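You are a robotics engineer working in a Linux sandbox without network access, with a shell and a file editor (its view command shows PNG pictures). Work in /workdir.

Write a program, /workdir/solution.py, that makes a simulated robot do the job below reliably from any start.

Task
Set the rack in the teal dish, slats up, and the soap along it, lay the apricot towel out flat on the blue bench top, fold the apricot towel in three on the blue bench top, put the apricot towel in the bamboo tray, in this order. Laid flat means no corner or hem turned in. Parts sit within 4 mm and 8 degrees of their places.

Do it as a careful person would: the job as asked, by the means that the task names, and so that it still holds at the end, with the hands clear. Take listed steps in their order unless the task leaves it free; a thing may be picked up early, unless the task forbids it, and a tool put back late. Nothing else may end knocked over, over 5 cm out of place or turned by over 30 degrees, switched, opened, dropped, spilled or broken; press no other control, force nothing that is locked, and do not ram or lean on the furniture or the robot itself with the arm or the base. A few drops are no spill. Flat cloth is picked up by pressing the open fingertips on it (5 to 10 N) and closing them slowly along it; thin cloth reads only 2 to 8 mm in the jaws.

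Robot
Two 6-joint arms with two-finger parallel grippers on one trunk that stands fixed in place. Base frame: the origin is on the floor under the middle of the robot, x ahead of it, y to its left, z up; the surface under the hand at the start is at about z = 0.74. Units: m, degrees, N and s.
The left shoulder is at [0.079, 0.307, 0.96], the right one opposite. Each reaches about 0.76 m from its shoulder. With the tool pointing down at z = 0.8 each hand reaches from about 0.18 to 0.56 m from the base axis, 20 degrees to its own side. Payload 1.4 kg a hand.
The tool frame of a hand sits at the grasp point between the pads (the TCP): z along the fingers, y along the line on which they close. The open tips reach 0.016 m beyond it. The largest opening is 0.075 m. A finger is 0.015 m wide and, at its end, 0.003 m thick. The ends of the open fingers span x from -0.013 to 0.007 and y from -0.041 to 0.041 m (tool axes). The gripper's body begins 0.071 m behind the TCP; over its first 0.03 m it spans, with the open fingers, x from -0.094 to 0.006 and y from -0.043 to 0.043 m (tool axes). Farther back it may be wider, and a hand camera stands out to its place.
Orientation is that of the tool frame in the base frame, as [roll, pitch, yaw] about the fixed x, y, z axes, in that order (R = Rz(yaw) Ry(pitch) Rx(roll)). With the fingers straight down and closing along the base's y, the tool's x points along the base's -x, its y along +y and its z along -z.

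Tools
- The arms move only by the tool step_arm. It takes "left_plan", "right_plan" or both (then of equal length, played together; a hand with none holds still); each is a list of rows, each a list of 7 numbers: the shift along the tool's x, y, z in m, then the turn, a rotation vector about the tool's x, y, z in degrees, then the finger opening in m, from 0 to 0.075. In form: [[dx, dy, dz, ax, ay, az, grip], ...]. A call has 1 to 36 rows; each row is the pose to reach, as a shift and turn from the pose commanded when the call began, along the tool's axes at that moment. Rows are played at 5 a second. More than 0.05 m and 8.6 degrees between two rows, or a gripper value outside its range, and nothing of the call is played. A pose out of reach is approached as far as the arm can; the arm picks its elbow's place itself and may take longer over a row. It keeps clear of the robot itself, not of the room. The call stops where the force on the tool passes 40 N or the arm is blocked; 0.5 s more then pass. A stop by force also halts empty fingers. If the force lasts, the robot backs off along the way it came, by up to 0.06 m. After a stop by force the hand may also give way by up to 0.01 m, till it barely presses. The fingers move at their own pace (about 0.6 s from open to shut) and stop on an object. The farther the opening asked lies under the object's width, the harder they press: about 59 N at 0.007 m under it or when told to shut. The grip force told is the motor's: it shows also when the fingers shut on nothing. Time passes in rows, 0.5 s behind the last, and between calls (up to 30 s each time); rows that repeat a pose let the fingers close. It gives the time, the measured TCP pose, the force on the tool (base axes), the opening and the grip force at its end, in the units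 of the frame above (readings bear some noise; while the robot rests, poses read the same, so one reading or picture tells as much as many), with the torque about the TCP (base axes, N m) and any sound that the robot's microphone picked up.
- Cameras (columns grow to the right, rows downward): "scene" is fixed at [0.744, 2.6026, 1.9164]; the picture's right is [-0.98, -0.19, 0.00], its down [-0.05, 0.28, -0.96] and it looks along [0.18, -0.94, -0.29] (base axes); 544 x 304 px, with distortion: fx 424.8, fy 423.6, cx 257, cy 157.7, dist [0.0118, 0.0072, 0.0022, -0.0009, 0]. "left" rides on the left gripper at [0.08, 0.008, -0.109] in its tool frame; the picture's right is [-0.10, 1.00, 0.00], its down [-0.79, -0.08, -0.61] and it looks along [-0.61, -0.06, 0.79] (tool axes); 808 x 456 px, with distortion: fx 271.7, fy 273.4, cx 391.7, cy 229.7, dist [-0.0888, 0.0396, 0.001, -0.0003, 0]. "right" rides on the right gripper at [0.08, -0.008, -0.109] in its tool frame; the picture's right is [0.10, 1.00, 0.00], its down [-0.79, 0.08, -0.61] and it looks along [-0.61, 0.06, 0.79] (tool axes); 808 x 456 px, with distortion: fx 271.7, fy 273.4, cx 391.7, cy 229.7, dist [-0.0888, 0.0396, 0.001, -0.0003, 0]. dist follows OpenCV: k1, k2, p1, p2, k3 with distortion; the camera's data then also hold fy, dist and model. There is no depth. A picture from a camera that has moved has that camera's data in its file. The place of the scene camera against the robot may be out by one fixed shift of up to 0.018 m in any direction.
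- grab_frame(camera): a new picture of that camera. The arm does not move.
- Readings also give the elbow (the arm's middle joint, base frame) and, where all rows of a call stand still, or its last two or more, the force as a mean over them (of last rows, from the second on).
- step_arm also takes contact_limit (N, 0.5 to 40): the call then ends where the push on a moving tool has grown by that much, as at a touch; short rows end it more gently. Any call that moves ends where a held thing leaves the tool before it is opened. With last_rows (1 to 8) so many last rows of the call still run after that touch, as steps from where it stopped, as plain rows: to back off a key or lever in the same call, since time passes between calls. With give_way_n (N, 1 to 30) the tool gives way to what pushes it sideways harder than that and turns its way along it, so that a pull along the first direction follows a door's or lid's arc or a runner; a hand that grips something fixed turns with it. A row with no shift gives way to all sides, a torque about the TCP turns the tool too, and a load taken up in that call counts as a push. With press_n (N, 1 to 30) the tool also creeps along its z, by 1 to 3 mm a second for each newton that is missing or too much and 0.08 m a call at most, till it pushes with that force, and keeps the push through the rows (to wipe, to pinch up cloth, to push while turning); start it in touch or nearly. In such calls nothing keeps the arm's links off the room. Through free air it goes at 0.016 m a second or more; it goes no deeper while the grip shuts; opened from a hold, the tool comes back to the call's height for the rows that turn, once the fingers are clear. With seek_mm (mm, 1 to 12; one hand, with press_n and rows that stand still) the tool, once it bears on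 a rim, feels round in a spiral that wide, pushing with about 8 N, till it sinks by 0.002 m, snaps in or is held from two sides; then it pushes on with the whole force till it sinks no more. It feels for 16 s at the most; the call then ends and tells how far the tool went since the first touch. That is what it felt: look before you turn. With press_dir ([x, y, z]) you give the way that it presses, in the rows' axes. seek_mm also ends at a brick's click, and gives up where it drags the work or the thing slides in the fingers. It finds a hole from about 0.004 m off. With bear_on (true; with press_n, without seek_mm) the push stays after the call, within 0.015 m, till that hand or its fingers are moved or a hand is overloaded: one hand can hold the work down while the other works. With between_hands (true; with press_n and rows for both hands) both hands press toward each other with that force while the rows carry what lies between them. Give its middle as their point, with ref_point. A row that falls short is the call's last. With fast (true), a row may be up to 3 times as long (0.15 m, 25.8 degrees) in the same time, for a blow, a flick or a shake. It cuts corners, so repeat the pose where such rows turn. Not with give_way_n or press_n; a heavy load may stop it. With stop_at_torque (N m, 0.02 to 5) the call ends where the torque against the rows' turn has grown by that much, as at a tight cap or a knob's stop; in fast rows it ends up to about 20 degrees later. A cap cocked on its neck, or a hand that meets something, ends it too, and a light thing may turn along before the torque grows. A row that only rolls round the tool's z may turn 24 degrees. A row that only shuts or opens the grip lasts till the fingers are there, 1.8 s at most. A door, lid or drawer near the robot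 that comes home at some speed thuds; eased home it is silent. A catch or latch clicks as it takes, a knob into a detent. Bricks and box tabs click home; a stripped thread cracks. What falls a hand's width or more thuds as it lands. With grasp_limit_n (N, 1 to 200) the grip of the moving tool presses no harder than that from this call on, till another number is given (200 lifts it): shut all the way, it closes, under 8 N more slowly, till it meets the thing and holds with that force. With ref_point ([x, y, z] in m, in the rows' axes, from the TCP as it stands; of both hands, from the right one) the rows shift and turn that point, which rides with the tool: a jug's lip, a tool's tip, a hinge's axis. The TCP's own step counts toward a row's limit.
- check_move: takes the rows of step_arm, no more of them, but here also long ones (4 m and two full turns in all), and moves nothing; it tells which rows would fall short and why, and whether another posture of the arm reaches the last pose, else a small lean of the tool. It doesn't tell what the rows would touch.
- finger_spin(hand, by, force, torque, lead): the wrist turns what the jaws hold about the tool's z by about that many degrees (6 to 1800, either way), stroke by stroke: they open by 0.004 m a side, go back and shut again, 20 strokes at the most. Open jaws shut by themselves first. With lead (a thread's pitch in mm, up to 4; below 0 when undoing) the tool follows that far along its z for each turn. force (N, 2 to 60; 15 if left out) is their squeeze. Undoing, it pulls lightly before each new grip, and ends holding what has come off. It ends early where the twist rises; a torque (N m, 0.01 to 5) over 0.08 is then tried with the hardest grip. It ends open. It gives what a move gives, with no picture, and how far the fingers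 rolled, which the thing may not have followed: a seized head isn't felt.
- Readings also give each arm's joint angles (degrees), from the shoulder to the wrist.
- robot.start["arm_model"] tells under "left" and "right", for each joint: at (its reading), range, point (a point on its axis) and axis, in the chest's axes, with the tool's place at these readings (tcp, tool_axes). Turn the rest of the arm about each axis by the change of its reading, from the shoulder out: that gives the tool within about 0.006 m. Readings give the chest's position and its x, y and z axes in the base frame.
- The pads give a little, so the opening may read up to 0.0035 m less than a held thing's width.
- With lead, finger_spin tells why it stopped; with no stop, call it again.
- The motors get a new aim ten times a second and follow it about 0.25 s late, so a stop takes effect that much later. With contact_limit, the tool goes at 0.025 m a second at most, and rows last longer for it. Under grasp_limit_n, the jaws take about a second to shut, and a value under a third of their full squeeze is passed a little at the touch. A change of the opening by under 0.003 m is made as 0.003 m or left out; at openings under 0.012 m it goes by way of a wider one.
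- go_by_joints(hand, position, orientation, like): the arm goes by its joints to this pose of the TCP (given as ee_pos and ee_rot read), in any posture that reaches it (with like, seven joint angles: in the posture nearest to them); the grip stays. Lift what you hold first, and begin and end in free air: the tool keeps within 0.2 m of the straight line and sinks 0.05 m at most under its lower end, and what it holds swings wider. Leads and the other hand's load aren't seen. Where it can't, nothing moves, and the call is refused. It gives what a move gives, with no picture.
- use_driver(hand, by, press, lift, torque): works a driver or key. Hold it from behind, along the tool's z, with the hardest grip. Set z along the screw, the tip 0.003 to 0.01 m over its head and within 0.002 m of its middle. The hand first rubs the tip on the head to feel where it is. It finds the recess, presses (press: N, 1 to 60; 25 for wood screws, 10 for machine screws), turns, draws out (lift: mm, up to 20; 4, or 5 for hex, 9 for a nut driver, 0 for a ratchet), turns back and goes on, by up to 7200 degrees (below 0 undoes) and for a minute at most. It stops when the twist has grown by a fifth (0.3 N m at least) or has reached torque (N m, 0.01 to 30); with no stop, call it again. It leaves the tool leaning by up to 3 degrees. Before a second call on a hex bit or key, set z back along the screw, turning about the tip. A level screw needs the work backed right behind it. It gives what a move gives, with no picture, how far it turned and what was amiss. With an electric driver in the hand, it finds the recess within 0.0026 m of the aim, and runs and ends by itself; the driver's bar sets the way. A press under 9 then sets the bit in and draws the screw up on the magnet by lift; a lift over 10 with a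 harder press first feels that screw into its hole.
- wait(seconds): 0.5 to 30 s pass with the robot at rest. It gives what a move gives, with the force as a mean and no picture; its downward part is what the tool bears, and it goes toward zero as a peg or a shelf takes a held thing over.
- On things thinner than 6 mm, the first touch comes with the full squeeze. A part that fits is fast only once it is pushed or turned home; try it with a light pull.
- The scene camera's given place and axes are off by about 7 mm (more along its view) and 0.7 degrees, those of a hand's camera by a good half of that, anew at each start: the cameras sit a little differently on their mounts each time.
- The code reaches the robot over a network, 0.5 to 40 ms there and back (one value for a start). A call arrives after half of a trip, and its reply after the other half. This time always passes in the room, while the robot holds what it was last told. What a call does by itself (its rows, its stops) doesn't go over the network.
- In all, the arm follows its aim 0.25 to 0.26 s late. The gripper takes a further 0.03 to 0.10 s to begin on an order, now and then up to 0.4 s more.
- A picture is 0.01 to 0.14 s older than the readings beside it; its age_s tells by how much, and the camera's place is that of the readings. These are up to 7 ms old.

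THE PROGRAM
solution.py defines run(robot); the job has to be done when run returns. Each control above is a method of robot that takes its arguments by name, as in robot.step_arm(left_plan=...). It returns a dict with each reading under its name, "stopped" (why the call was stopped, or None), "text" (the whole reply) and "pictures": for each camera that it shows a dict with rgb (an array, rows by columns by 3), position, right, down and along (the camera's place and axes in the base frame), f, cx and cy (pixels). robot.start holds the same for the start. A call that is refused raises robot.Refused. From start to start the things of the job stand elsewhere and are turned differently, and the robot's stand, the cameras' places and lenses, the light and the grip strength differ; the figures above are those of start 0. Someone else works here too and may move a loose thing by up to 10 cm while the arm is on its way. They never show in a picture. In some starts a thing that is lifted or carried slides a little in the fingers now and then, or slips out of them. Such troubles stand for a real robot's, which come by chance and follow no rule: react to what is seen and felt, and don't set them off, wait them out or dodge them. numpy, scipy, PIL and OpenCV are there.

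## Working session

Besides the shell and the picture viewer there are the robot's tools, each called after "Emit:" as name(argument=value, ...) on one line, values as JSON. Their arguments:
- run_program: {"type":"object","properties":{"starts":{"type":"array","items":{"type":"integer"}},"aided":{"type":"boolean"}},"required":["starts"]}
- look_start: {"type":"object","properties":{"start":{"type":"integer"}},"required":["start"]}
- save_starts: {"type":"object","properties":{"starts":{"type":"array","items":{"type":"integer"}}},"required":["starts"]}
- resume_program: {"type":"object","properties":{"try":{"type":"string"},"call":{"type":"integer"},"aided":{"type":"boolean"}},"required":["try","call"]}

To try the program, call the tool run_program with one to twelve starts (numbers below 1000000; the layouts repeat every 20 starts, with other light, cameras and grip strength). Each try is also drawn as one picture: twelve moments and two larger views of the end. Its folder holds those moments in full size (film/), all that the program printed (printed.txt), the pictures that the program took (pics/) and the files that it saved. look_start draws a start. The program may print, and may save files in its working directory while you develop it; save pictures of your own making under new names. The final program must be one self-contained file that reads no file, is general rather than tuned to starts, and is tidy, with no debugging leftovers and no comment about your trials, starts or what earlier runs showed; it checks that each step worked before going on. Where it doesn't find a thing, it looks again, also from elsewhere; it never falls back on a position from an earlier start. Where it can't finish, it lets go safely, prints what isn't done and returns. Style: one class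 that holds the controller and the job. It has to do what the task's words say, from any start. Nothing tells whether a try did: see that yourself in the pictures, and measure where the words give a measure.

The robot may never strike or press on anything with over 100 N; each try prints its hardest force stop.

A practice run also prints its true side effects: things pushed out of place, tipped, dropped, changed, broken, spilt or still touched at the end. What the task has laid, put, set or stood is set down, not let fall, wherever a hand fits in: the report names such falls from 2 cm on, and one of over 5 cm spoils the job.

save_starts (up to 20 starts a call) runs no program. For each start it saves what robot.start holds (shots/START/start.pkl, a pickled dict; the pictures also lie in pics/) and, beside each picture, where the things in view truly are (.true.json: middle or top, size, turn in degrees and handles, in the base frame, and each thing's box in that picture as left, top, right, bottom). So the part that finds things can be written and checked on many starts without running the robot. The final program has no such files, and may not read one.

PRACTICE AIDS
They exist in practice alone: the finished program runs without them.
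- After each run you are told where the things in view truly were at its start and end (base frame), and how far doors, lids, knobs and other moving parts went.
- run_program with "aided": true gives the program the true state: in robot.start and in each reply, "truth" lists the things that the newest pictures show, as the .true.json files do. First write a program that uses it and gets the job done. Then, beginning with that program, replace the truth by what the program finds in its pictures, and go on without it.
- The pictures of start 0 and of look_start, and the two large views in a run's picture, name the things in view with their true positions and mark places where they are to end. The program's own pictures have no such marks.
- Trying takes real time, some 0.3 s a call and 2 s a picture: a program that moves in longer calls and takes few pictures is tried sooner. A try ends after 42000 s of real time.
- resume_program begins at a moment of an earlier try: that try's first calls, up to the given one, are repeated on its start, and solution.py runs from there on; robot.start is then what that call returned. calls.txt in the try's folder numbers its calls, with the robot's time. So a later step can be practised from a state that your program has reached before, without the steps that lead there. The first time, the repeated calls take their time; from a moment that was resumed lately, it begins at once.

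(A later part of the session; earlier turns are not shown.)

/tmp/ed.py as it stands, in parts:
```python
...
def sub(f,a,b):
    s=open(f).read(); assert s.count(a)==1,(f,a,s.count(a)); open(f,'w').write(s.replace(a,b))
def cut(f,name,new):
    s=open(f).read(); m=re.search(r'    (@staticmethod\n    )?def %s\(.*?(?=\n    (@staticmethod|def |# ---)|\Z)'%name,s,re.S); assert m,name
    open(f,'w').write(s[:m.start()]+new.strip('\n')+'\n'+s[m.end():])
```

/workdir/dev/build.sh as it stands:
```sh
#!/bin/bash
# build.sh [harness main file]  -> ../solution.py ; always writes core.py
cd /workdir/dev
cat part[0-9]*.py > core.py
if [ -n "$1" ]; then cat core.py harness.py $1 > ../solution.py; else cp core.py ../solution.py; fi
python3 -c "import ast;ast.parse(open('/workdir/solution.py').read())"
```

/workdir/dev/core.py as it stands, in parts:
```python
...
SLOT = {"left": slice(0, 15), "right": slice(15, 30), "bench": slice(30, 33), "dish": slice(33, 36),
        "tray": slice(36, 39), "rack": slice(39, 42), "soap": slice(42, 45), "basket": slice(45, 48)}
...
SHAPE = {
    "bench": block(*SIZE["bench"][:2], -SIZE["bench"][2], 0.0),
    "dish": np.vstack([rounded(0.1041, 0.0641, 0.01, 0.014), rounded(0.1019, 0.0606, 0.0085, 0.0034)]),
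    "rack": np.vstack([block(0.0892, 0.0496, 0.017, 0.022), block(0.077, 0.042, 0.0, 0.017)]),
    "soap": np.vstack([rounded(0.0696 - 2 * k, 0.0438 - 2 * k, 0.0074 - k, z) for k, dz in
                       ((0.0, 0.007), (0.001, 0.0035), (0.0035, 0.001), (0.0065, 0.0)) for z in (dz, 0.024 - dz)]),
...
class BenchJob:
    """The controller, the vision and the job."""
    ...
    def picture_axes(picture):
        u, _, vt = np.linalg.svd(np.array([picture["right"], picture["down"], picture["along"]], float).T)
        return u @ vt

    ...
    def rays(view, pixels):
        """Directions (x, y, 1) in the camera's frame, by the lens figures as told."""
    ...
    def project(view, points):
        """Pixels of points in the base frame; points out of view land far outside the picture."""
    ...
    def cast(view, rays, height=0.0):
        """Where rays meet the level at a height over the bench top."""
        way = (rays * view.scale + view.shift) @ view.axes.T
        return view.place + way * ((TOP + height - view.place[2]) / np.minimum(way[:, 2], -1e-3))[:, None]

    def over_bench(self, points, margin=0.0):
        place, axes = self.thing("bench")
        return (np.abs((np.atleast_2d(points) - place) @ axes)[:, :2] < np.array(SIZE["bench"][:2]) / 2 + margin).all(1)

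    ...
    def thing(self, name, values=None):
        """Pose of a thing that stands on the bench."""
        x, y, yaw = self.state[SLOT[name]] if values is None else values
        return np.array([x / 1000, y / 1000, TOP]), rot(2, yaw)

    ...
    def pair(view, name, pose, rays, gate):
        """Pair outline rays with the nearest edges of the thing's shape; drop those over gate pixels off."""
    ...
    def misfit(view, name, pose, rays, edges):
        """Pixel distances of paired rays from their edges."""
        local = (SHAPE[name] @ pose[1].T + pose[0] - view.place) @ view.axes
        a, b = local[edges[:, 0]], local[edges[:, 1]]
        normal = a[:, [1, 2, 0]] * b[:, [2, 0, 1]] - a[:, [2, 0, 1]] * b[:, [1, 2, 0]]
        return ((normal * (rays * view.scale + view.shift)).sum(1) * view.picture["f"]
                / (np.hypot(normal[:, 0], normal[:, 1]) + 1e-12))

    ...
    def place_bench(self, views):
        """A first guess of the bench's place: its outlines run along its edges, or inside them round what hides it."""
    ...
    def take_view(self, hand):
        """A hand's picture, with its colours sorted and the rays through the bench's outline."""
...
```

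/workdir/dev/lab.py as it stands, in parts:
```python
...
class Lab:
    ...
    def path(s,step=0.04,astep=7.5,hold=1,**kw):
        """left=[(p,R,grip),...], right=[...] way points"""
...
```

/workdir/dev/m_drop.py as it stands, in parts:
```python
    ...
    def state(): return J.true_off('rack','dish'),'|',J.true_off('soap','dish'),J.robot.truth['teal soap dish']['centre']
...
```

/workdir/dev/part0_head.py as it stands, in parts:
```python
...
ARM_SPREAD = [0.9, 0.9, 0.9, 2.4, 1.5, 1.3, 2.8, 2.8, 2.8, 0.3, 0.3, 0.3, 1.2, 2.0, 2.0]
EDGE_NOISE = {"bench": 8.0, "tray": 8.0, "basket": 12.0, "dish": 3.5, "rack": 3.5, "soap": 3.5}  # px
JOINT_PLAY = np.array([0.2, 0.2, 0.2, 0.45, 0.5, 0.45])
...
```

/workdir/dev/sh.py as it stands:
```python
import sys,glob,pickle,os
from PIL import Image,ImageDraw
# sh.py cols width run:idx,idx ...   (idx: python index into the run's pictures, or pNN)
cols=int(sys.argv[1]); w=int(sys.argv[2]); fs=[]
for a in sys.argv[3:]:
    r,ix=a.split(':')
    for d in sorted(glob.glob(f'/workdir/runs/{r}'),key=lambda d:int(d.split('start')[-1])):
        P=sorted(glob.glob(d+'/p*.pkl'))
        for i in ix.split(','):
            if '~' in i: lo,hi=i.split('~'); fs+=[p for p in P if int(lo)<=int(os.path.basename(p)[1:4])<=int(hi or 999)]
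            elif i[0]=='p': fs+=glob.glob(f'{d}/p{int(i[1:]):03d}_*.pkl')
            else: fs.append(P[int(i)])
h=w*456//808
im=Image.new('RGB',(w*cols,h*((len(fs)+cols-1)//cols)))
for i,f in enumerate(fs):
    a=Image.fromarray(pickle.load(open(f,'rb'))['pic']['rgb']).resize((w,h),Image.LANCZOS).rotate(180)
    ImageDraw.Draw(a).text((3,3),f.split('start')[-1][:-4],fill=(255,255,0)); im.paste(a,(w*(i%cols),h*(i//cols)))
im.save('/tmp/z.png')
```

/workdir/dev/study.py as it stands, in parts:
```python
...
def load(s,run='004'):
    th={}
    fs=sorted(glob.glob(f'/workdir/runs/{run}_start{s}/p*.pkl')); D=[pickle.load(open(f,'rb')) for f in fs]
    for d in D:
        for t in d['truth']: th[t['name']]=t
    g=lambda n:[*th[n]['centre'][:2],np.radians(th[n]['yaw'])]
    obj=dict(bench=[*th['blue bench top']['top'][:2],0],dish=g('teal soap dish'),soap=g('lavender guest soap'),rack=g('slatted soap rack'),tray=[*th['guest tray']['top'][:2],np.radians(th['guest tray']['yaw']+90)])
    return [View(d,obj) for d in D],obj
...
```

```bash
cd /workdir/dev; cat part2_vision.py
```

```text
    # ------------------------------------------------------------------ pictures

    @staticmethod
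    def picture_axes(picture):
        u, _, vt = np.linalg.svd(np.array([picture["right"], picture["down"], picture["along"]], float).T)
        return u @ vt

    @staticmethod
    def sample(image, pixels):
        pixels = np.asarray(pixels, np.float32)
        values = cv2.remap(image, pixels.reshape(len(pixels), -1, 2), None, cv2.INTER_LINEAR,
                           borderMode=cv2.BORDER_REPLICATE)
        return values.reshape(pixels.shape[:-1] + image.shape[2:])

    @staticmethod
    def rays(view, pixels):
        """Directions (x, y, 1) in the camera's frame, by the lens figures as told."""
        picture = view.picture
        if not len(pixels):
            return np.zeros((0, 3))
        matrix = np.array([[picture["f"], 0, picture["cx"]], [0, picture["fy"], picture["cy"]], [0, 0, 1.0]])
        flat = cv2.undistortPointsIter(np.asarray(pixels, float).reshape(-1, 1, 2), matrix,
                                       np.asarray(picture["dist"], float), None, None, (3, 25, 1e-6)).reshape(-1, 2)
        return np.c_[flat, np.ones(len(flat))]

    def aim(self, view, arm, play):
        """Set the view's tool and camera pose and lens correction from an arm model."""
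        shift, axes = self.mount[view.hand]
        view.tool = self.forward(view.hand, view.q + arm[:6] + play)
        view.place = view.tool[0] + view.tool[1] @ (shift + arm[6:9] / 1000)
        view.axes = view.tool[1] @ axes @ turn(arm[9:12])
        view.scale = np.array([1 + arm[12] / 100] * 2 + [1.0])
        view.shift = np.r_[arm[13:15] / view.picture["f"], 0.0]

    @staticmethod
    def project(view, points):
        """Pixels of points in the base frame; points out of view land far outside the picture."""
        picture = view.picture
        local = (np.atleast_2d(points) - view.place) @ view.axes
        depth = np.maximum(local[:, 2], 0.4 * np.hypot(local[:, 0], local[:, 1]) + 1e-6)
        x, y, _ = ((local / depth[:, None] - view.shift) / view.scale).T
        k1, k2, p1, p2, k3 = picture["dist"]
        r2 = x * x + y * y
        radial = 1 + r2 * (k1 + r2 * (k2 + r2 * k3))
        return np.c_[picture["f"] * (x * radial + 2 * p1 * x * y + p2 * (r2 + 2 * x * x)) + picture["cx"],
                     picture["fy"] * (y * radial + p1 * (r2 + 2 * y * y) + 2 * p2 * x * y) + picture["cy"]]

    @staticmethod
    def cast(view, rays, height=0.0):
        """Where rays meet the level at a height over the bench top."""
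        way = (rays * view.scale + view.shift) @ view.axes.T
        return view.place + way * ((TOP + height - view.place[2]) / np.minimum(way[:, 2], -1e-3))[:, None]

    def over_bench(self, points, margin=0.0):
        place, axes = self.thing("bench")
        return (np.abs((np.atleast_2d(points) - place) @ axes)[:, :2] < np.array(SIZE["bench"][:2]) / 2 + margin).all(1)

    def gripper_in(self, view):
        """Where the hand's own gripper may be in its picture."""
        mask = np.zeros(view.picture["rgb"].shape[:2], np.uint8)
        for points in (GRIPPER_BODY, *((FINGER + [0, self.width(view.hand) / 2, 0]) * [1, side, 1] for side in (-1, 1))):
            pixels = self.project(view, view.tool[0] + points @ view.tool[1].T).clip(-2000, 3000).astype(np.int32)
            cv2.fillConvexPoly(mask, cv2.convexHull(pixels), 1)
        return cv2.dilate(mask, np.ones((21, 21), np.uint8)) > 0

    def sort_colours(self, view):
        """Take the picture's colours relative to the bench's, and mark what has which colour."""
        smooth = cv2.GaussianBlur(view.picture["rgb"].astype(np.float32), (0, 0), 0.8) + 6.0
        rows, columns = np.indices(smooth.shape[:2], dtype=np.float32)
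        outward = ((columns - view.picture["cx"]) ** 2 + (rows - view.picture["cy"]) ** 2) / 400.0 ** 2
        grid = np.s_[4::8, 4::8]
        ground = self.cast(view, self.rays(view, np.c_[columns[grid].ravel(), rows[grid].ravel()]))
        if "bench" in self.found:
            inner = self.over_bench(ground, -0.03)
        else:
            inner = (np.abs(ground[:, 0] - 0.58) < 0.22) & (np.abs(ground[:, 1] - 0.1) < 0.4)
        logs, far = np.log(smooth[grid].reshape(-1, 3)), outward[grid].ravel()
        tint = logs[:, [0, 2]] - logs[:, 1:2]
        colour = self.bench_colour.get(view.hand)
        level = np.log(150.0)
        if inner.sum() > 30:
            inner &= (logs[:, 1] > np.percentile(logs[inner, 1], 90) - 0.7)
            clipped = logs.max(1) > np.log(252.0)
            if colour is None:
                colour = np.array([np.median(tint[inner & ~clipped if (inner & ~clipped).sum() > 30 else inner], axis=0), [0.0, 0.0]])
            basis = np.c_[np.ones(len(far)), far]
            for spread in (0.1, 0.07, 0.06):
                near = inner & (np.abs(tint - basis @ colour) < spread).all(1)
                unclipped = near & ~clipped
                a = basis[unclipped]
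                colour = colour + np.linalg.solve(a.T @ a + 30 * np.eye(2), a.T @ (tint[unclipped] - a @ colour))
            if near.sum() > 30:
                level = np.median(logs[near, 1])
                self.bench_colour[view.hand] = colour
        if colour is None:
            raise RuntimeError("the bench is not in view")
        tints = np.exp(colour[0] + outward[..., None] * colour[1]).astype(np.float32)
        view.relative = smooth / (np.float32(np.exp(level)) * np.dstack([tints[..., 0], np.ones_like(rows), tints[..., 1]]))
        r, g, b = np.moveaxis(view.relative, 2, 0)
        red, blue = np.log(r / g), np.log(b / g)
        glare = (smooth[..., 2] > 252) & (smooth[..., 0] < smooth[..., 1] + 2) & (smooth[..., 1] > 215)
        view.mask = {
            "bench": ((red < 0.09) & (red > -0.15) & (np.abs(blue) < 0.09) & (g > 0.35)) | glare,
            "dish": (red < -0.17) & (blue < -0.02) & (g > 0.16),
            "soap": (red > 0.11) & (blue > -0.045) & (red + 2.2 * blue > 0.09) & (r > 0.3) & ~glare,
            "basket": (red > 0.0) & (red < 0.19) & (blue < -0.17) & (blue < -0.06 - red) & (g > 0.3),
            "wood": (red > 0.2) & (blue < -0.22) & (red < 0.3 - 0.35 * blue) & (red > -0.42 * blue) & (g > 0.25),
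            "towel": (red > 0.42) & (blue < -0.27) & (red > 0.3 - 0.35 * blue) & (blue < -0.42 * red) & (r > 0.2),
        }
        view.mask["gripper"] = self.gripper_in(view)
        for name, least in (("towel", 0.8), ("soap", 0.5)):
            view.mask[name] &= (r > least) | ~view.mask["gripper"]  # the fingers mirror them dimly
        view.mask["wood or towel"] = (smooth[..., 0] > 256) & (blue < -0.2) & (red > 0.12)
        view.mask["basket"] &= ~view.mask["wood or towel"]
        view.mask["wood"] |= view.mask["wood or towel"]
        coarse = self.over_bench(ground).reshape(rows[grid].shape).astype(np.uint8)
        view.mask["basket"] &= cv2.resize(coarse, rows.shape[::-1], interpolation=cv2.INTER_NEAREST) > 0
        view.mask["rack"] = view.mask["tray"] = view.mask["wood"]
        view.contrast = {"bench": g + b - r, "dish": g - r, "soap": r + b - 2 * g, "rack": r - b, "tray": r - b,
                         "basket": g - b, "towel": r - b}

    def outline(self, view, name, region, beside):
        """Rays through the region's outline, at the places where the mask beside lies outside it."""
        contours, _ = cv2.findContours(region, cv2.RETR_EXTERNAL, cv2.CHAIN_APPROX_NONE)
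        if not contours:
            return np.zeros((0, 3))
        pixels = np.vstack(contours)[:, 0].astype(np.float32)
        if name in SEAT:  # gaps between the slats and glare on the soap don't count
            region = cv2.fillConvexPoly(np.zeros_like(region), cv2.convexHull(pixels.astype(np.int32)), 1)
            core = cv2.erode(region, np.ones((5, 5), np.uint8))
            pixels = pixels[core[pixels[:, 1].astype(int), pixels[:, 0].astype(int)] == 0]
        pixels = pixels[(pixels > 4).all(1) & (pixels < np.array(region.shape[::-1]) - 5).all(1)]
        pixels = pixels[self.sample(cv2.dilate(beside.astype(np.uint8), np.ones((11, 11), np.uint8)), pixels) > 0] if len(pixels) else pixels
        pixels = pixels[::6 if name in ("bench", "tray", "basket") else max(2, len(pixels) // 130)]
        if len(pixels) < 4:
            return np.zeros((0, 3))
        soft = cv2.blur(region.astype(np.float32), (7, 7))
        normal = np.stack([self.sample(soft, pixels - d) - self.sample(soft, pixels + d) for d in 2 * np.eye(2)], 1)
        normal /= np.linalg.norm(normal, axis=1, keepdims=True) + 1e-9
        steps = np.arange(-4.0, 4.1, 0.5)
        profile = self.sample(view.contrast[name], pixels[:, None] + normal[:, None] * steps[:, None])
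        fall = profile[:, :-2] - profile[:, 2:]
        fall = np.maximum(fall - 0.45 * fall.max(1, keepdims=True), 0) + 1e-9
        if name == "dish":
            fall *= np.cumsum(fall[:, ::-1], 1)[:, ::-1] < 0.8 * fall.sum(1, keepdims=True) + fall
        offset = (fall * steps[1:-1]).sum(1) / fall.sum(1)
        keep = (np.abs(offset) < 2.9) & (self.sample(beside.astype(np.float32), pixels + 5 * normal) > 0.5)
        return self.rays(view, (pixels + normal * offset[:, None])[keep])

    def fingertips(self, view):
        """Once for each hand: rays through both fingertips, with the points in the tool frame that they show."""
        opening, found, shifts = self.width(view.hand), [], []
        if opening < 0.06 or view.hand in self.tips_known:
            return []
        for side in (-1, 1):
            point = np.array([0.006, side * (opening / 2 + 0.0017), TIP[2]])
            u, v = self.project(view, view.tool[0] + view.tool[1] @ point)[0].round().astype(int)
            window = np.s_[v - 28:v + 36, u - 30:u + 30]
            patch = cv2.resize(view.relative[window].max(2), None, fx=4, fy=4)
            behind, finger = np.percentile(patch, 75), np.percentile(patch, 4)
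            _, labels = cv2.connectedComponents((patch < (behind + finger) / 2).astype(np.uint8))
            if behind < 2 * finger or not labels[-1].any():
                continue
            ys, xs = np.nonzero(labels == np.bincount(labels[-1][labels[-1] > 0]).argmax())
            top = ys.min()
            if not 8 < top < len(patch) - 45 or not 11 < np.ptp(xs[ys == top + 40]) / 4 < 17:
                continue
            pixel = [u - 30 + xs[ys == top + 8].mean() / 4 - 0.375, v - 28 + top / 4 - 0.5]
            if view.mask["bench"][int(pixel[1]) - 8:int(pixel[1]) - 4, int(pixel[0]) - 5:int(pixel[0]) + 6].all():
                found.append((self.rays(view, [pixel])[0], point))
                shifts.append(np.subtract(pixel, (u, v)))
        if len(found) < 2 or np.linalg.norm(shifts[0] - shifts[1]) > 10:
            return []
        self.tips_known.add(view.hand)
        return found

    # ------------------------------------------------------------------ fitting outlines

    def thing(self, name, values=None):
        """Pose of a thing that stands on the bench."""
        x, y, yaw = self.state[SLOT[name]] if values is None else values
        return np.array([x / 1000, y / 1000, TOP]), rot(2, yaw)

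    @staticmethod
    def pair(view, name, pose, rays, gate):
        """Pair outline rays with the nearest edges of the thing's shape; drop those over gate pixels off."""
        local = (SHAPE[name] @ pose[1].T + pose[0] - view.place) @ view.axes
        true = rays * view.scale + view.shift
        if name == "bench":
            x, y, _ = (view.place - pose[0]) @ pose[1]
            near, right, left = (int(v) for v in (x > SHAPE[name][0, 0], y > SHAPE[name][0, 1], y < SHAPE[name][2, 1]))
            edges = np.array([(near, 2 + near), (right, 4 + right), (2 + left, 6 + left), (5, 7)])
            a, b = local[edges[:, 0]], local[edges[:, 1]]
            normal = np.cross(a, b)
            off = np.abs(true @ normal.T) / np.hypot(normal[:, 0], normal[:, 1])
            off[(true @ np.cross(normal, a).T < 0) | (true @ np.cross(b, normal).T < 0)] = 9.0
            nearest, off = off.argmin(1), off.min(1)
        else:
            flat = local[:, :2] / np.maximum(local[:, 2:], 0.01)
            hull = cv2.convexHull(flat.astype(np.float32), returnPoints=False)[:, 0]
            edges = np.c_[hull, np.roll(hull, -1)]
            along = flat[edges[:, 1]] - flat[edges[:, 0]]
            normal = along[:, ::-1] * [1, -1] / (np.linalg.norm(along, axis=1, keepdims=True) + 1e-9)
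            off = true[:, :2] @ normal.T - (normal * flat[edges[:, 0]]).sum(1)
            nearest, off = off.argmax(1), np.abs(off.max(1))
        keep = off * view.picture["f"] < gate
        return rays[keep], edges[nearest[keep]]

    @staticmethod
    def misfit(view, name, pose, rays, edges):
        """Pixel distances of paired rays from their edges."""
        local = (SHAPE[name] @ pose[1].T + pose[0] - view.place) @ view.axes
        a, b = local[edges[:, 0]], local[edges[:, 1]]
        normal = a[:, [1, 2, 0]] * b[:, [2, 0, 1]] - a[:, [2, 0, 1]] * b[:, [1, 2, 0]]
        return ((normal * (rays * view.scale + view.shift)).sum(1) * view.picture["f"]
                / (np.hypot(normal[:, 0], normal[:, 1]) + 1e-12))

    def fit(self, view, name, rays, start, spread, gates=(60, 30, 15, 8, 5, 3, 3)):
        """Fit a thing's pose to its outline; spread: how far (mm, degrees) it may move along and about its axes."""
        spread = np.asarray(spread, float)
        free, change = np.flatnonzero(spread), np.zeros(6)

        def pose(c):
            return start[0] + start[1] @ c[:3] / 1000, start[1] @ turn(c[3:])

        information = np.diag(spread[free] ** -2.0)
        for gate in gates:
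            paired = self.pair(view, name, pose(change), rays, gate)
            error = self.misfit(view, name, pose(change), *paired)
            slope = np.stack([(self.misfit(view, name, pose(change + 0.05 * np.eye(6)[i]), *paired) - error) / 0.05
                              for i in free], 1)
            weighted = slope.T / (4.0 + (6.0 * error / gate) ** 2)
            information = weighted @ slope + np.diag(spread[free] ** -2.0)
            change[free] -= np.linalg.solve(information, weighted @ error + change[free] / spread[free] ** 2)
        doubt = np.zeros(6)
        doubt[free] = np.sqrt(np.diag(np.linalg.inv(information)))
        error = self.misfit(view, name, pose(change), *self.pair(view, name, pose(change), rays, 3.0))
        score = (1 - (error / 3.0) ** 2).sum()
        return SimpleNamespace(pose=pose(change), rays=rays, doubt=doubt, agreeing=len(error), score=score, flaw=1 - score / len(rays))

    def patches(self, view, name):
        """The patches of a thing's colour that lie over the bench: (mask, middle, length, width)."""
        mask = cv2.morphologyEx(view.mask[name].astype(np.uint8), cv2.MORPH_OPEN, np.ones((2, 2), np.uint8))
        gap = {"rack": 7, "dish": 41, "basket": 41}.get(name, 1)
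        joined = cv2.dilate(mask, np.ones((gap, gap), np.uint8))
        _, labels, stats, middles = cv2.connectedComponentsWithStats(joined)
        found = []
        for i in 1 + np.argsort(-stats[1:, 4])[:10]:
            region = ((labels == i) & (mask > 0)).astype(np.uint8)
            if region.sum() < 120 or not self.over_bench(self.cast(view, self.rays(view, middles[i:i + 1]), 0.02), 0.01)[0]:
                continue
            ground = self.cast(view, self.rays(view, cv2.convexHull(cv2.findNonZero(region))[:, 0]), 0.7 * SIZE[name][2])
            middle, sides, _ = cv2.minAreaRect(ground[:, :2].astype(np.float32))
            found.append((region, np.array(middle), max(sides), min(sides)))
        return found

    def search(self, view, name, height=0.0, beside=None, fallen=False):
        """Find a thing that stands at a height over the bench, or that has fallen and lies anyhow, wherever it is in the picture."""
        length, width, tall = SIZE[name]
        leans, spread, doubt, least = [(0, 0)], [60, 60, 6, 0, 0, 40], 3, 0.7
        if fallen:
            leans, spread, doubt, least = [(0, 0), (25, 0), (-25, 0), (0, 25), (0, -25), (90, 0)], [30, 30, 30, 25, 25, 40], 10, 0.5
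        best = None
        for region, middle, long_side, short_side in self.patches(view, name):
            if not (least * length < long_side < 1.15 * length + 0.04 and 0.7 * least * width < short_side < 1.15 * width + 0.04):
                continue
            rays = self.outline(view, name, region, view.mask["bench"] if beside is None else beside)
            if len(rays) < 20:
                continue
            for axes in (rot(2, yaw) @ turn([*lean, 0]) for yaw in (0, 45, 90, 135) for lean in leans):
                match = self.fit(view, name, rays, (at(middle, height + tall / 2) - axes[:, 2] * tall / 2, axes), spread)
                if match.doubt[[0, 1, 5]].max() < doubt and match.agreeing > 0.8 * len(rays) and (not best or match.score > best.score):
                    best = match
        return best

    def track(self, view, name, pose, spread, beside=None, margin=14):
        """Find a thing near where it is expected, also if only part of it shows."""
        hull = cv2.convexHull(self.project(view, SHAPE[name] @ pose[1].T + pose[0]).clip(-2000, 3000).astype(np.int32))
        near = cv2.fillConvexPoly(np.zeros(view.relative.shape[:2], np.uint8), hull, 1)
        near = cv2.dilate(near, np.ones((2 * margin + 1,) * 2, np.uint8))
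        region = cv2.morphologyEx(view.mask[name].astype(np.uint8) & near, cv2.MORPH_OPEN, np.ones((2, 2), np.uint8))
        if region.sum() < 100:
            return None
        rays = self.outline(view, name, region, view.mask["bench"] if beside is None else beside)
        if len(rays) < 15:
            return None
        match = self.fit(view, name, rays, pose, spread, (margin + 4, margin, 8, 5, 3, 3))
        return match if match.agreeing > max(14, 0.6 * len(rays)) else None

    def place_bench(self, views):
        """A first guess of the bench's place: its outlines run along its edges, or inside them round what hides it."""
        def score(view, place):
            self.state[SLOT["bench"]] = place
            near, edges = self.pair(view, "bench", self.thing("bench"), view.bench, 30)
            error = self.misfit(view, "bench", self.thing("bench"), near, edges)
            outside, near_outside = ((~self.over_bench(self.cast(view, rays))).sum() for rays in (view.bench, near))
            return (1 - (error / 30) ** 2).sum() - 2 * (outside - near_outside)

        guesses = [(x, y, 0.0) for x in range(440, 801, 30) for y in range(-150, 401, 30)]
        self.state[SLOT["bench"]] = max(guesses, key=lambda place: sum(score(view, place) for view in views))
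        self.found.add("bench")

    def adjust(self, view, seen, tips, gates):
        """One Kalman update of the arm model and the things' places; seen: {name: (rays, guessed place)}.

        Each picture has its own joint play, and each thing may have jumped since the last one.
        """
        loose = [name for name in seen if name != "bench"]
        play = slice(SLOTS, SLOTS + 6)
        jump = {name: slice(play.stop + 3 * i, play.stop + 3 * i + 3) for i, name in enumerate(loose)}
        prior = np.r_[self.state, np.zeros(6 + 3 * len(loose))]
        z = np.r_[view.state, view.play, np.zeros(3 * len(loose))]
        for name in loose:
            z[jump[name]] = seen[name][1] - z[SLOT[name]]
        jump_spread = {name: np.array([100.0, 100.0, 60.0]) for name in loose}
        known = np.linalg.inv(self.covariance)
        arm = SLOT[view.hand]

        def pose(v, name):
            return self.thing(name, v[SLOT[name]] + (v[jump[name]] if name in jump else 0.0))

        def errors(v, pairs):
            self.aim(view, v[arm], v[play])
            parts = [self.misfit(view, name, pose(v, name), *pairs[name]) for name in seen]
            for ray, point in tips:
                local = (view.tool[0] + view.tool[1] @ point - view.place) @ view.axes
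                parts.append((local / local[2] - ray * view.scale - view.shift)[:2] * view.picture["f"])
            return np.concatenate(parts)

        for count, gate in enumerate(gates):
            self.aim(view, z[arm], z[play])
            pairs = {name: self.pair(view, name, pose(z, name), seen[name][0], gate) for name in seen}
            error = errors(z, pairs)
            slope = np.zeros((len(error), len(z)))
            for i in np.r_[(arm, *(SLOT[name] for name in seen))]:
                slope[:, i] = (errors(z + 0.02 * (np.arange(len(z)) == i), pairs) - error) / 0.02
            slope[:, play] = slope[:, arm][:, :6]
            for name in loose:
                slope[:, jump[name]] = slope[:, SLOT[name]]
            noise = np.concatenate([np.full(len(pairs[name][0]), max(EDGE_NOISE[name], gate / 1.5)) for name in seen])
            weight = np.r_[noise ** -2.0 / (1 + (2.5 * error[:len(noise)] / gate) ** 2), np.full(2 * len(tips), 3.0)]
            belief = block_diag(known, np.diag(np.concatenate([JOINT_PLAY, *jump_spread.values()]) ** -2.0))
            covariance = np.linalg.inv(belief + (slope.T * weight) @ slope)
            z = z - covariance @ (belief @ (z - prior) + (slope.T * weight) @ error)
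            if count == len(gates) - 3:
                for name in loose:
                    doubt = covariance[jump[name], jump[name]] + np.eye(3)
                    if name in self.found and z[jump[name]] @ np.linalg.solve(doubt, z[jump[name]]) < 12:
                        jump_spread[name] = np.array([0.6, 0.6, 0.5])
        merge = np.eye(SLOTS, len(z))
        for name in loose:
            merge[SLOT[name], jump[name]] = np.eye(3)
        view.state, view.play = merge @ z, z[play]
        self.aim(view, z[arm], view.play)
        return merge @ covariance @ merge.T

    def take_view(self, hand):
        """A hand's picture, with its colours sorted and the rays through the bench's outline."""
        self.reading.update(self.robot.grab_frame(camera=hand))
        view = SimpleNamespace(hand=hand, picture=self.reading["pictures"][hand], play=np.zeros(6), q=self.joints(hand))
        self.aim(view, self.state[SLOT[hand]], view.play)
        self.sort_colours(view)
        bench = cv2.morphologyEx(view.mask["bench"].astype(np.uint8), cv2.MORPH_OPEN, np.ones((3, 3), np.uint8))
        _, labels, stats, _ = cv2.connectedComponentsWithStats(bench)
        bench = ((stats[:, 4] > (1500 if "bench" in self.found else 12000))[labels] & (labels > 0)).astype(np.uint8)
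        view.bench = self.outline(view, "bench", bench, ~np.any([view.mask[name] for name in ("towel", "wood", "basket", "gripper")], 0))
        return view

    def look(self, hand):
        """Take a picture, refine the model with it and note which things it shows."""
        view = self.take_view(hand)
        seen, tips, view.state = {"bench": (view.bench, None)}, self.fingertips(view), self.state
        joints = np.arange(6) + SLOT[hand].start
        self.covariance[joints, joints] += (0.3 * JOINT_PLAY) ** 2
        rough = self.covariance[joints, joints].sum() > 5
        self.adjust(view, seen, tips, (45, 45, 30, 20, 12, 8, 5) if rough else (14, 9, 5))
        for name in sorted(self.on_bench):
            match = None
            if name in self.found:
                match = self.track(view, name, self.thing(name, view.state[SLOT[name]]), [12, 12, 2, 0, 0, 6])
            if match is None or match.agreeing < 0.8 * len(match.rays):
                match = self.search(view, name) or match
            if match and name in self.found and name in STANDING and np.linalg.norm(match.pose[0] - self.thing(name)[0]) > 0.14:
                continue  # nothing is moved that far; it is something of the same colour
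            if match and unit(view.place - match.pose[0])[2] > 0.5:
                yaw, before = heading(match.pose[1][:, 0]), self.state[SLOT[name]][2]
                seen[name] = (match.rays, np.r_[match.pose[0][:2] * 1000, before + wrap(yaw - before, 90 if name == "basket" else 180)])
        self.covariance = self.adjust(view, seen, tips, (10, 6, 4, 3, 3))
        self.state, self.play[hand] = view.state, view.play
        self.found |= set(seen)
        view.seen = set(seen)
        return view
```

```bash
cd /workdir/dev; export PYTHONPATH=$PYTHONPATH:.; python3 sh.py 4 390 '044_start511:0~16'; grep -n "look" ../runs/044_start511/log.txt | head -8; ls ../runs/044_start511/pics | head; ls ../shots | wc -l; ls ../shots | tr '\n' ' '
```

```text
2:4 look left ['dish', 'soap', 'tray']
3:5 look right ['basket', 'dish', 'rack', 'soap']
5:7 look left ['dish', 'rack', 'soap']
6:8 look right ['basket', 'dish', 'rack', 'soap']
8:10 look left ['basket', 'dish', 'rack', 'soap']
9:11 look right ['basket', 'dish', 'rack', 'soap']
13:15 look left ['basket', 'dish', 'rack']
25:27 look left ['dish', 'soap']
000_left.json
000_left.png
000_right.json
000_right.png
000_scene.json
000_scene.png
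002_left.json
002_left.png
003_right.json
003_right.png
32
0 1 10 11 12 13 14 15 16 17 18 19 2 3 4 5 508 509 510 511 512 513 514 515 516 517 518 519 6 7 8 9 
```

View /tmp/z.png

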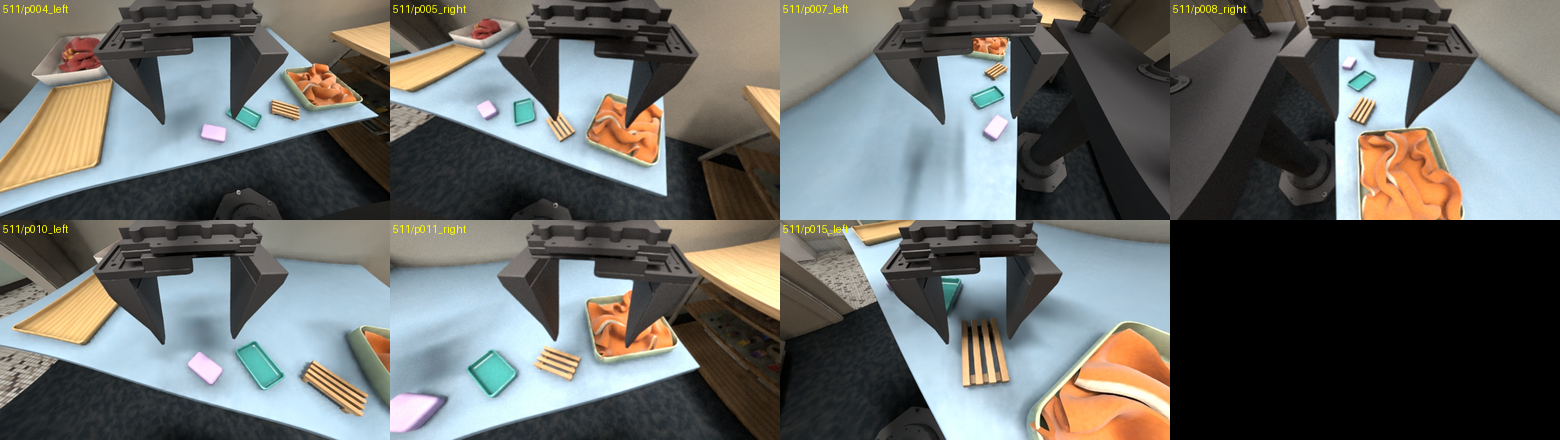

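```bash
cd /workdir/dev; export PYTHONPATH=$PYTHONPATH:.; cat > /tmp/b1.py <<'E'
import sys,pickle,json,glob,os
sys.path.insert(0,'/workdir/dev')
from core import *
np.set_printoptions(precision=3,suppress=True,linewidth=200)
class R:
    def grab_frame(s,camera): return {'pictures':{camera:s.pic}}
def setup(d):
    F=sorted(f for f in glob.glob(d+'/pics/*_[lr]*.png'))
    def pic(f):
        p=json.load(open(f[:-3]+'json')); p['rgb']=cv2.imread(f)[...,::-1].copy(); return p
    r=R(); r.start=pickle.load(open('/workdir/shots/%d/start.pkl'%(int(d.split('start')[1])%20),'rb')); T={t['name']:t for t in r.start.pop('truth',[])}; J=BenchJob(r)
    def feed(f):
        h=os.path.basename(f)[:-4].split('_')[1]; p=pic(f); r.pic=p
        A=J.picture_axes(p)@J.mount[h][1].T
        J.reading[h+'_ee_pos']=np.array(p['position'])-A@J.mount[h][0]; J.reading[h+'_ee_rot']=Rotation.from_matrix(A).as_euler('xyz',degrees=True); return h
    return J,feed,F[2:]
def truth(n):
    for f in glob.glob('/workdir/shots/%d/pics/*.true.json'%(n%20)):
        t=json.load(open(f)); t=t if isinstance(t,list) else t.get('things',t)
        for x in t:
            if 'bench' in x['name']: return np.array((x.get('centre') or x.get('top'))[:2])
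if __name__=='__main__':
    d='/workdir/runs/044_start511'; J,feed,F=setup(d); print(F[:3],truth(511))
    V=[J.take_view(feed(f)) for f in F[:2]]
    ims=[]
    for v in V:
        im=v.picture['rgb'].copy()
        for p in J.project(v,v.place+(v.bench*v.scale+v.shift)@v.axes.T): cv2.circle(im,tuple(p.round().astype(int).tolist()),2,(255,0,0),-1)
        for pl,c in (((680,60,0),(255,255,0)),((680,220,0),(0,255,0))):
            p,A=J.thing('bench',pl); K=SHAPE['bench'][[1,3,7,5]]@A.T+p
            for a,b in zip(K,np.roll(K,1,0)):
                cv2.polylines(im,[J.project(v,np.linspace(a,b,50)).clip(-3000,3000).astype(np.int32)],False,c,1)
        ims.append(im[::-1,::-1,::-1])
    cv2.imwrite('/tmp/z.png',np.hstack(ims))
E
python3 /tmp/b1.py; ls -d ../runs/*/pics | wc -l
```

```text
['/workdir/runs/044_start511/pics/002_left.png', '/workdir/runs/044_start511/pics/003_right.png', '/workdir/runs/044_start511/pics/004_left.png'] [0.678 0.22 ]
24
```

View /tmp/z.png

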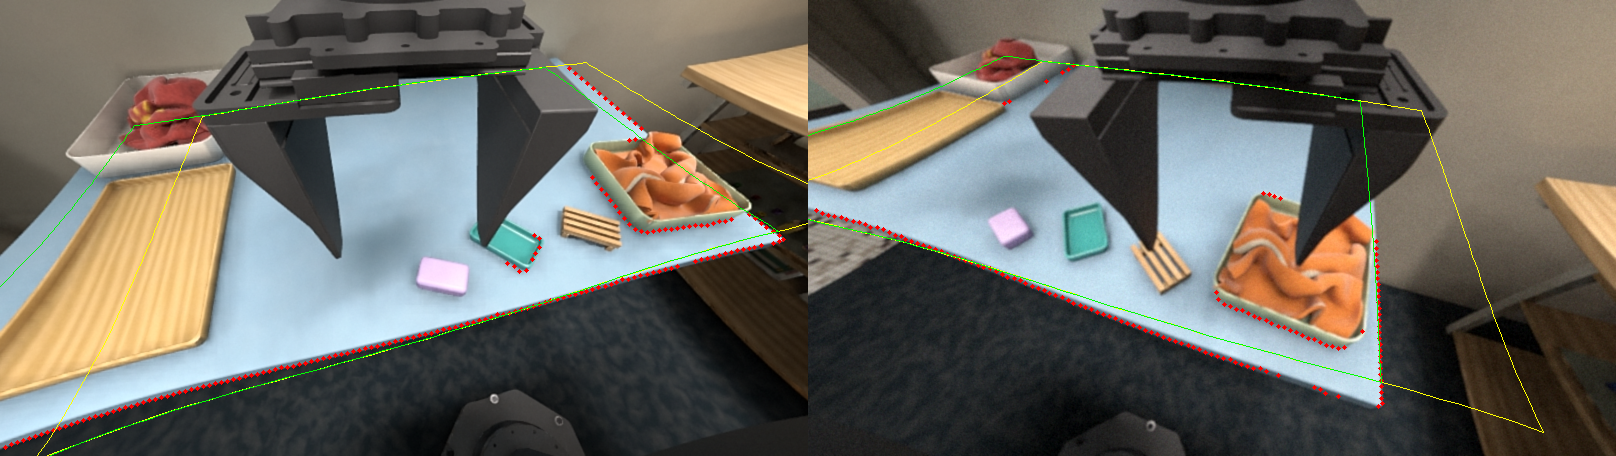

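```bash
cd /workdir/dev; export PYTHONPATH=$PYTHONPATH:.:/tmp; cat > /tmp/b2.py <<'E'
from b1 import *
d='/workdir/runs/044_start511'; J,feed,F=setup(d)
V=[J.take_view(feed(f)) for f in F[:2]]
self=J
def score(view, place):
    self.state[SLOT["bench"]] = place
    near, edges = self.pair(view, "bench", self.thing("bench"), view.bench, 30)
    error = self.misfit(view, "bench", self.thing("bench"), near, edges)
    outside, near_outside = ((~self.over_bench(self.cast(view, rays))).sum() for rays in (view.bench, near))
    return round((1 - (error / 30) ** 2).sum()), int(outside - near_outside)
for x in (650,680,710):
    print(x,[(y,[score(v,(x,y,0)) for v in V]) for y in range(0,300,30)])
J.place_bench(V); print(J.thing('bench')[0])
E
python3 /tmp/b2.py
```

```text
650 [(0, [(34, 15), (49, 0)]), (30, [(35, 8), (47, 0)]), (60, [(39, 0), (46, 0)]), (90, [(37, 0), (45, 0)]), (120, [(33, 0), (45, 0)]), (150, [(36, 0), (45, 0)]), (180, [(39, 0), (48, 0)]), (210, [(41, 0), (70, 0)]), (240, [(41, 0), (62, 0)]), (270, [(38, 0), (47, 29)])]
680 [(0, [(99, 15), (85, 0)]), (30, [(103, 8), (85, 0)]), (60, [(108, 0), (84, 0)]), (90, [(107, 0), (83, 0)]), (120, [(103, 0), (83, 0)]), (150, [(105, 0), (83, 0)]), (180, [(103, 3), (87, 0)]), (210, [(104, 4), (100, 5)]), (240, [(100, 8), (93, 6)]), (270, [(95, 10), (80, 30)])]
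710 [(0, [(99, 26), (64, 30)]), (30, [(104, 22), (67, 27)]), (60, [(112, 16), (67, 26)]), (90, [(121, 10), (66, 26)]), (120, [(131, 3), (66, 26)]), (150, [(135, 1), (66, 26)]), (180, [(131, 7), (70, 26)]), (210, [(130, 9), (79, 32)]), (240, [(126, 12), (73, 33)]), (270, [(121, 14), (57, 55)])]
[0.68 0.06 0.74]
```

```bash
cd /workdir/dev; export PYTHONPATH=$PYTHONPATH:.:/tmp; ls -d ../runs/*/p004_left.pkl | sed 's/.*runs.//; s/_.*//' | uniq -c | tr '\n' ' '; cat > /tmp/b3.py <<'E'
from b1 import *
from multiprocessing import Pool
def go(d):
    n=int(d.split('start')[1])
    r=R(); r.start=pickle.load(open('/workdir/shots/%d/start.pkl'%(n%20),'rb')); J=BenchJob(r)
    V=[]
    for f in (d+'/p004_left.pkl',d+'/p005_right.pkl'):
        p=pickle.load(open(f,'rb')); r.pic=p['pic']; J.mount=p['job']['mount']; J.reading.update(p['job']['reading']); V.append(J.take_view(p['cam']))
    self=J; t=truth(n)
    G=[]
    for v in V:
        rows,cols=np.indices(v.relative.shape[:2])[:,4::8,4::8]
        ground=J.cast(v,J.rays(v,np.c_[cols.ravel(),rows.ravel()]))
        known=np.any([v.mask[k] for k in v.mask],0)
        w=(v.mask['bench']*1.0*~v.mask['gripper']-~known)[4::8,4::8].ravel()
        G.append((ground,w))
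    def score(view, place):
        self.state[SLOT["bench"]] = place
        near, edges = self.pair(view, "bench", self.thing("bench"), view.bench, 30)
        error = self.misfit(view, "bench", self.thing("bench"), near, edges)
        outside, near_outside = ((~self.over_bench(self.cast(view, rays))).sum() for rays in (view.bench, near))
        return (1 - (error / 30) ** 2).sum() - 2 * (outside - near_outside)
    def area(place):
        self.state[SLOT["bench"]] = place
        return sum(w[J.over_bench(g)].sum() for g,w in G)
    guesses = np.array([(x, y, 0.0) for x in range(440, 801, 30) for y in range(-150, 401, 30)])
    S=np.array([sum(score(v,g) for v in V) for g in guesses]); A=np.array([area(g) for g in guesses])
    return os.path.basename(d),[(guesses[s.argmax()][:2]-t*1000).round().astype(int) for s in (S,A,S+.3*A,S+A)]
D=[os.path.dirname(f) for f in sorted(glob.glob('/workdir/runs/*/p004_left.pkl')) if os.path.exists(f[:-13]+'p005_right.pkl')]
seen={}
for d in D: seen[d.split('start')[1]]=d
E=[]
for name,e in Pool(2).imap(go,list(seen.values())):
    E.append(e)
    if np.abs(e).max()>35: print(name,*e,flush=True)
E=np.abs(np.array(E)); print(len(E),E.mean(0),E.max(0))
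E
time python3 /tmp/b3.py
```

```text
      8 040       8 041      12 042      12 044 040_start319 [ 2 10] [-28  40] [ 2 10] [-28  10]
041_start411 [   2 -160] [ 2 20] [  2 -10] [  2 -10]
044_start511 [   2 -160] [ 2 20] [  2 -10] [  2 -10]
34 [[ 6.588 23.824]
 [11.941 17.941]
 [ 8.118 14.706]
 [10.412 15.882]] [[ 28 160]
 [ 28  40]
 [ 28  30]
 [ 28  30]]
real	0m5.880s
user	0m10.655s
sys	0m0.528s
```

```bash
cd /workdir/dev; export PYTHONPATH=$PYTHONPATH:.:/tmp; sed -i 's/return (1 - (error \/ 30) \*\* 2).sum() - 2 \* (outside - near_outside)/return (1 - (error \/ 30) ** 2).sum()/; s/(S,A,S+.3\*A,S+A)/(S+.15*A,S+.3*A,S+.5*A,S+A)/' /tmp/b3.py; echo "print(sorted({int(k)%20 for k in seen}))" >> /tmp/b3.py; python3 /tmp/b3.py
```

```text
34 [[ 5.824 14.706]
 [ 7.353 14.706]
 [ 8.118 16.176]
 [ 9.647 16.471]] [[18 30]
 [28 30]
 [28 30]
 [28 30]]
[0, 1, 2, 3, 4, 5, 6, 7, 8, 9, 10, 11, 12, 13, 14, 15, 16, 17, 18, 19]
```

```bash
cd /workdir/dev; export PYTHONPATH=$PYTHONPATH:.:/tmp; mkdir -p old44; cp part*.py old44/; python3 - <<'E'
from ed import *
cut('part2_vision.py','place_bench','''    def place_bench(self, views):
        """A first guess of the bench's place: its outlines run along its edges, and it holds what has its colour but no floor."""
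        likeness = {view.hand: ((view.mask["bench"] & ~view.mask["gripper"]) - 1.0 * ~np.any(list(view.mask.values()), 0))[GRID].ravel()
                    for view in views}

        def score(view, place):
            self.state[SLOT["bench"]] = place
            pose = self.thing("bench")
            error = self.misfit(view, "bench", pose, *self.pair(view, "bench", pose, view.bench, 30))
            return (1 - (error / 30) ** 2).sum() + 0.2 * likeness[view.hand][self.over_bench(view.ground)].sum()

        guesses = [(x, y, 0.0) for x in range(440, 801, 30) for y in range(-150, 401, 30)]
        self.state[SLOT["bench"]] = max(guesses, key=lambda place: sum(score(view, place) for view in views))
        self.found.add("bench")
''')
s=open('part2_vision.py').read()
s=s.replace('        grid = np.s_[4::8, 4::8]\n','').replace('[grid]','[GRID]').replace('        ground = self.cast(view, self.rays(view, np.c_[columns[GRID]','        view.ground = ground = self.cast(view, self.rays(view, np.c_[columns[GRID]')
open('part2_vision.py','w').write(s)
sub('part0_head.py','EDGE_NOISE =','GRID = np.s_[4::8, 4::8]  # the pixels by which a whole picture is judged\nEDGE_NOISE =')
E
./build.sh; cat ed.py; grep -n "GRID" part*.py | cut -c1-150; python3 /tmp/v2.py '042*'
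```

```text
import re
def sub(f,a,b):
    s=open(f).read(); assert s.count(a)==1,(f,a,s.count(a)); open(f,'w').write(s.replace(a,b))
def cut(f,name,new):
    s=open(f).read(); m=re.search(r'    (@staticmethod\n    )?def %s\(.*?(?=\n    (@staticmethod|def |# ---)|\Z)'%name,s,re.S); assert m,name
    open(f,'w').write(s[:m.start()]+new.strip('\n')+'\n'+s[m.end():])
part0_head.py:57:GRID = np.s_[4::8, 4::8]  # the pixels by which a whole picture is judged
part2_vision.py:71:        view.ground = ground = self.cast(view, self.rays(view, np.c_[columns[GRID].ravel(), rows[GRID].ravel()]))
part2_vision.py:76:        logs, far = np.log(smooth[GRID].reshape(-1, 3)), outward[GRID].ravel()
part2_vision.py:115:        coarse = self.over_bench(ground).reshape(rows[GRID].shape).astype(np.uint8)
part2_vision.py:291:        likeness = {view.hand: ((view.mask["bench"] & ~view.mask["gripper"]) - 1.0 * ~np.any(list(view.mask.values()), 0))[GRID].r
```

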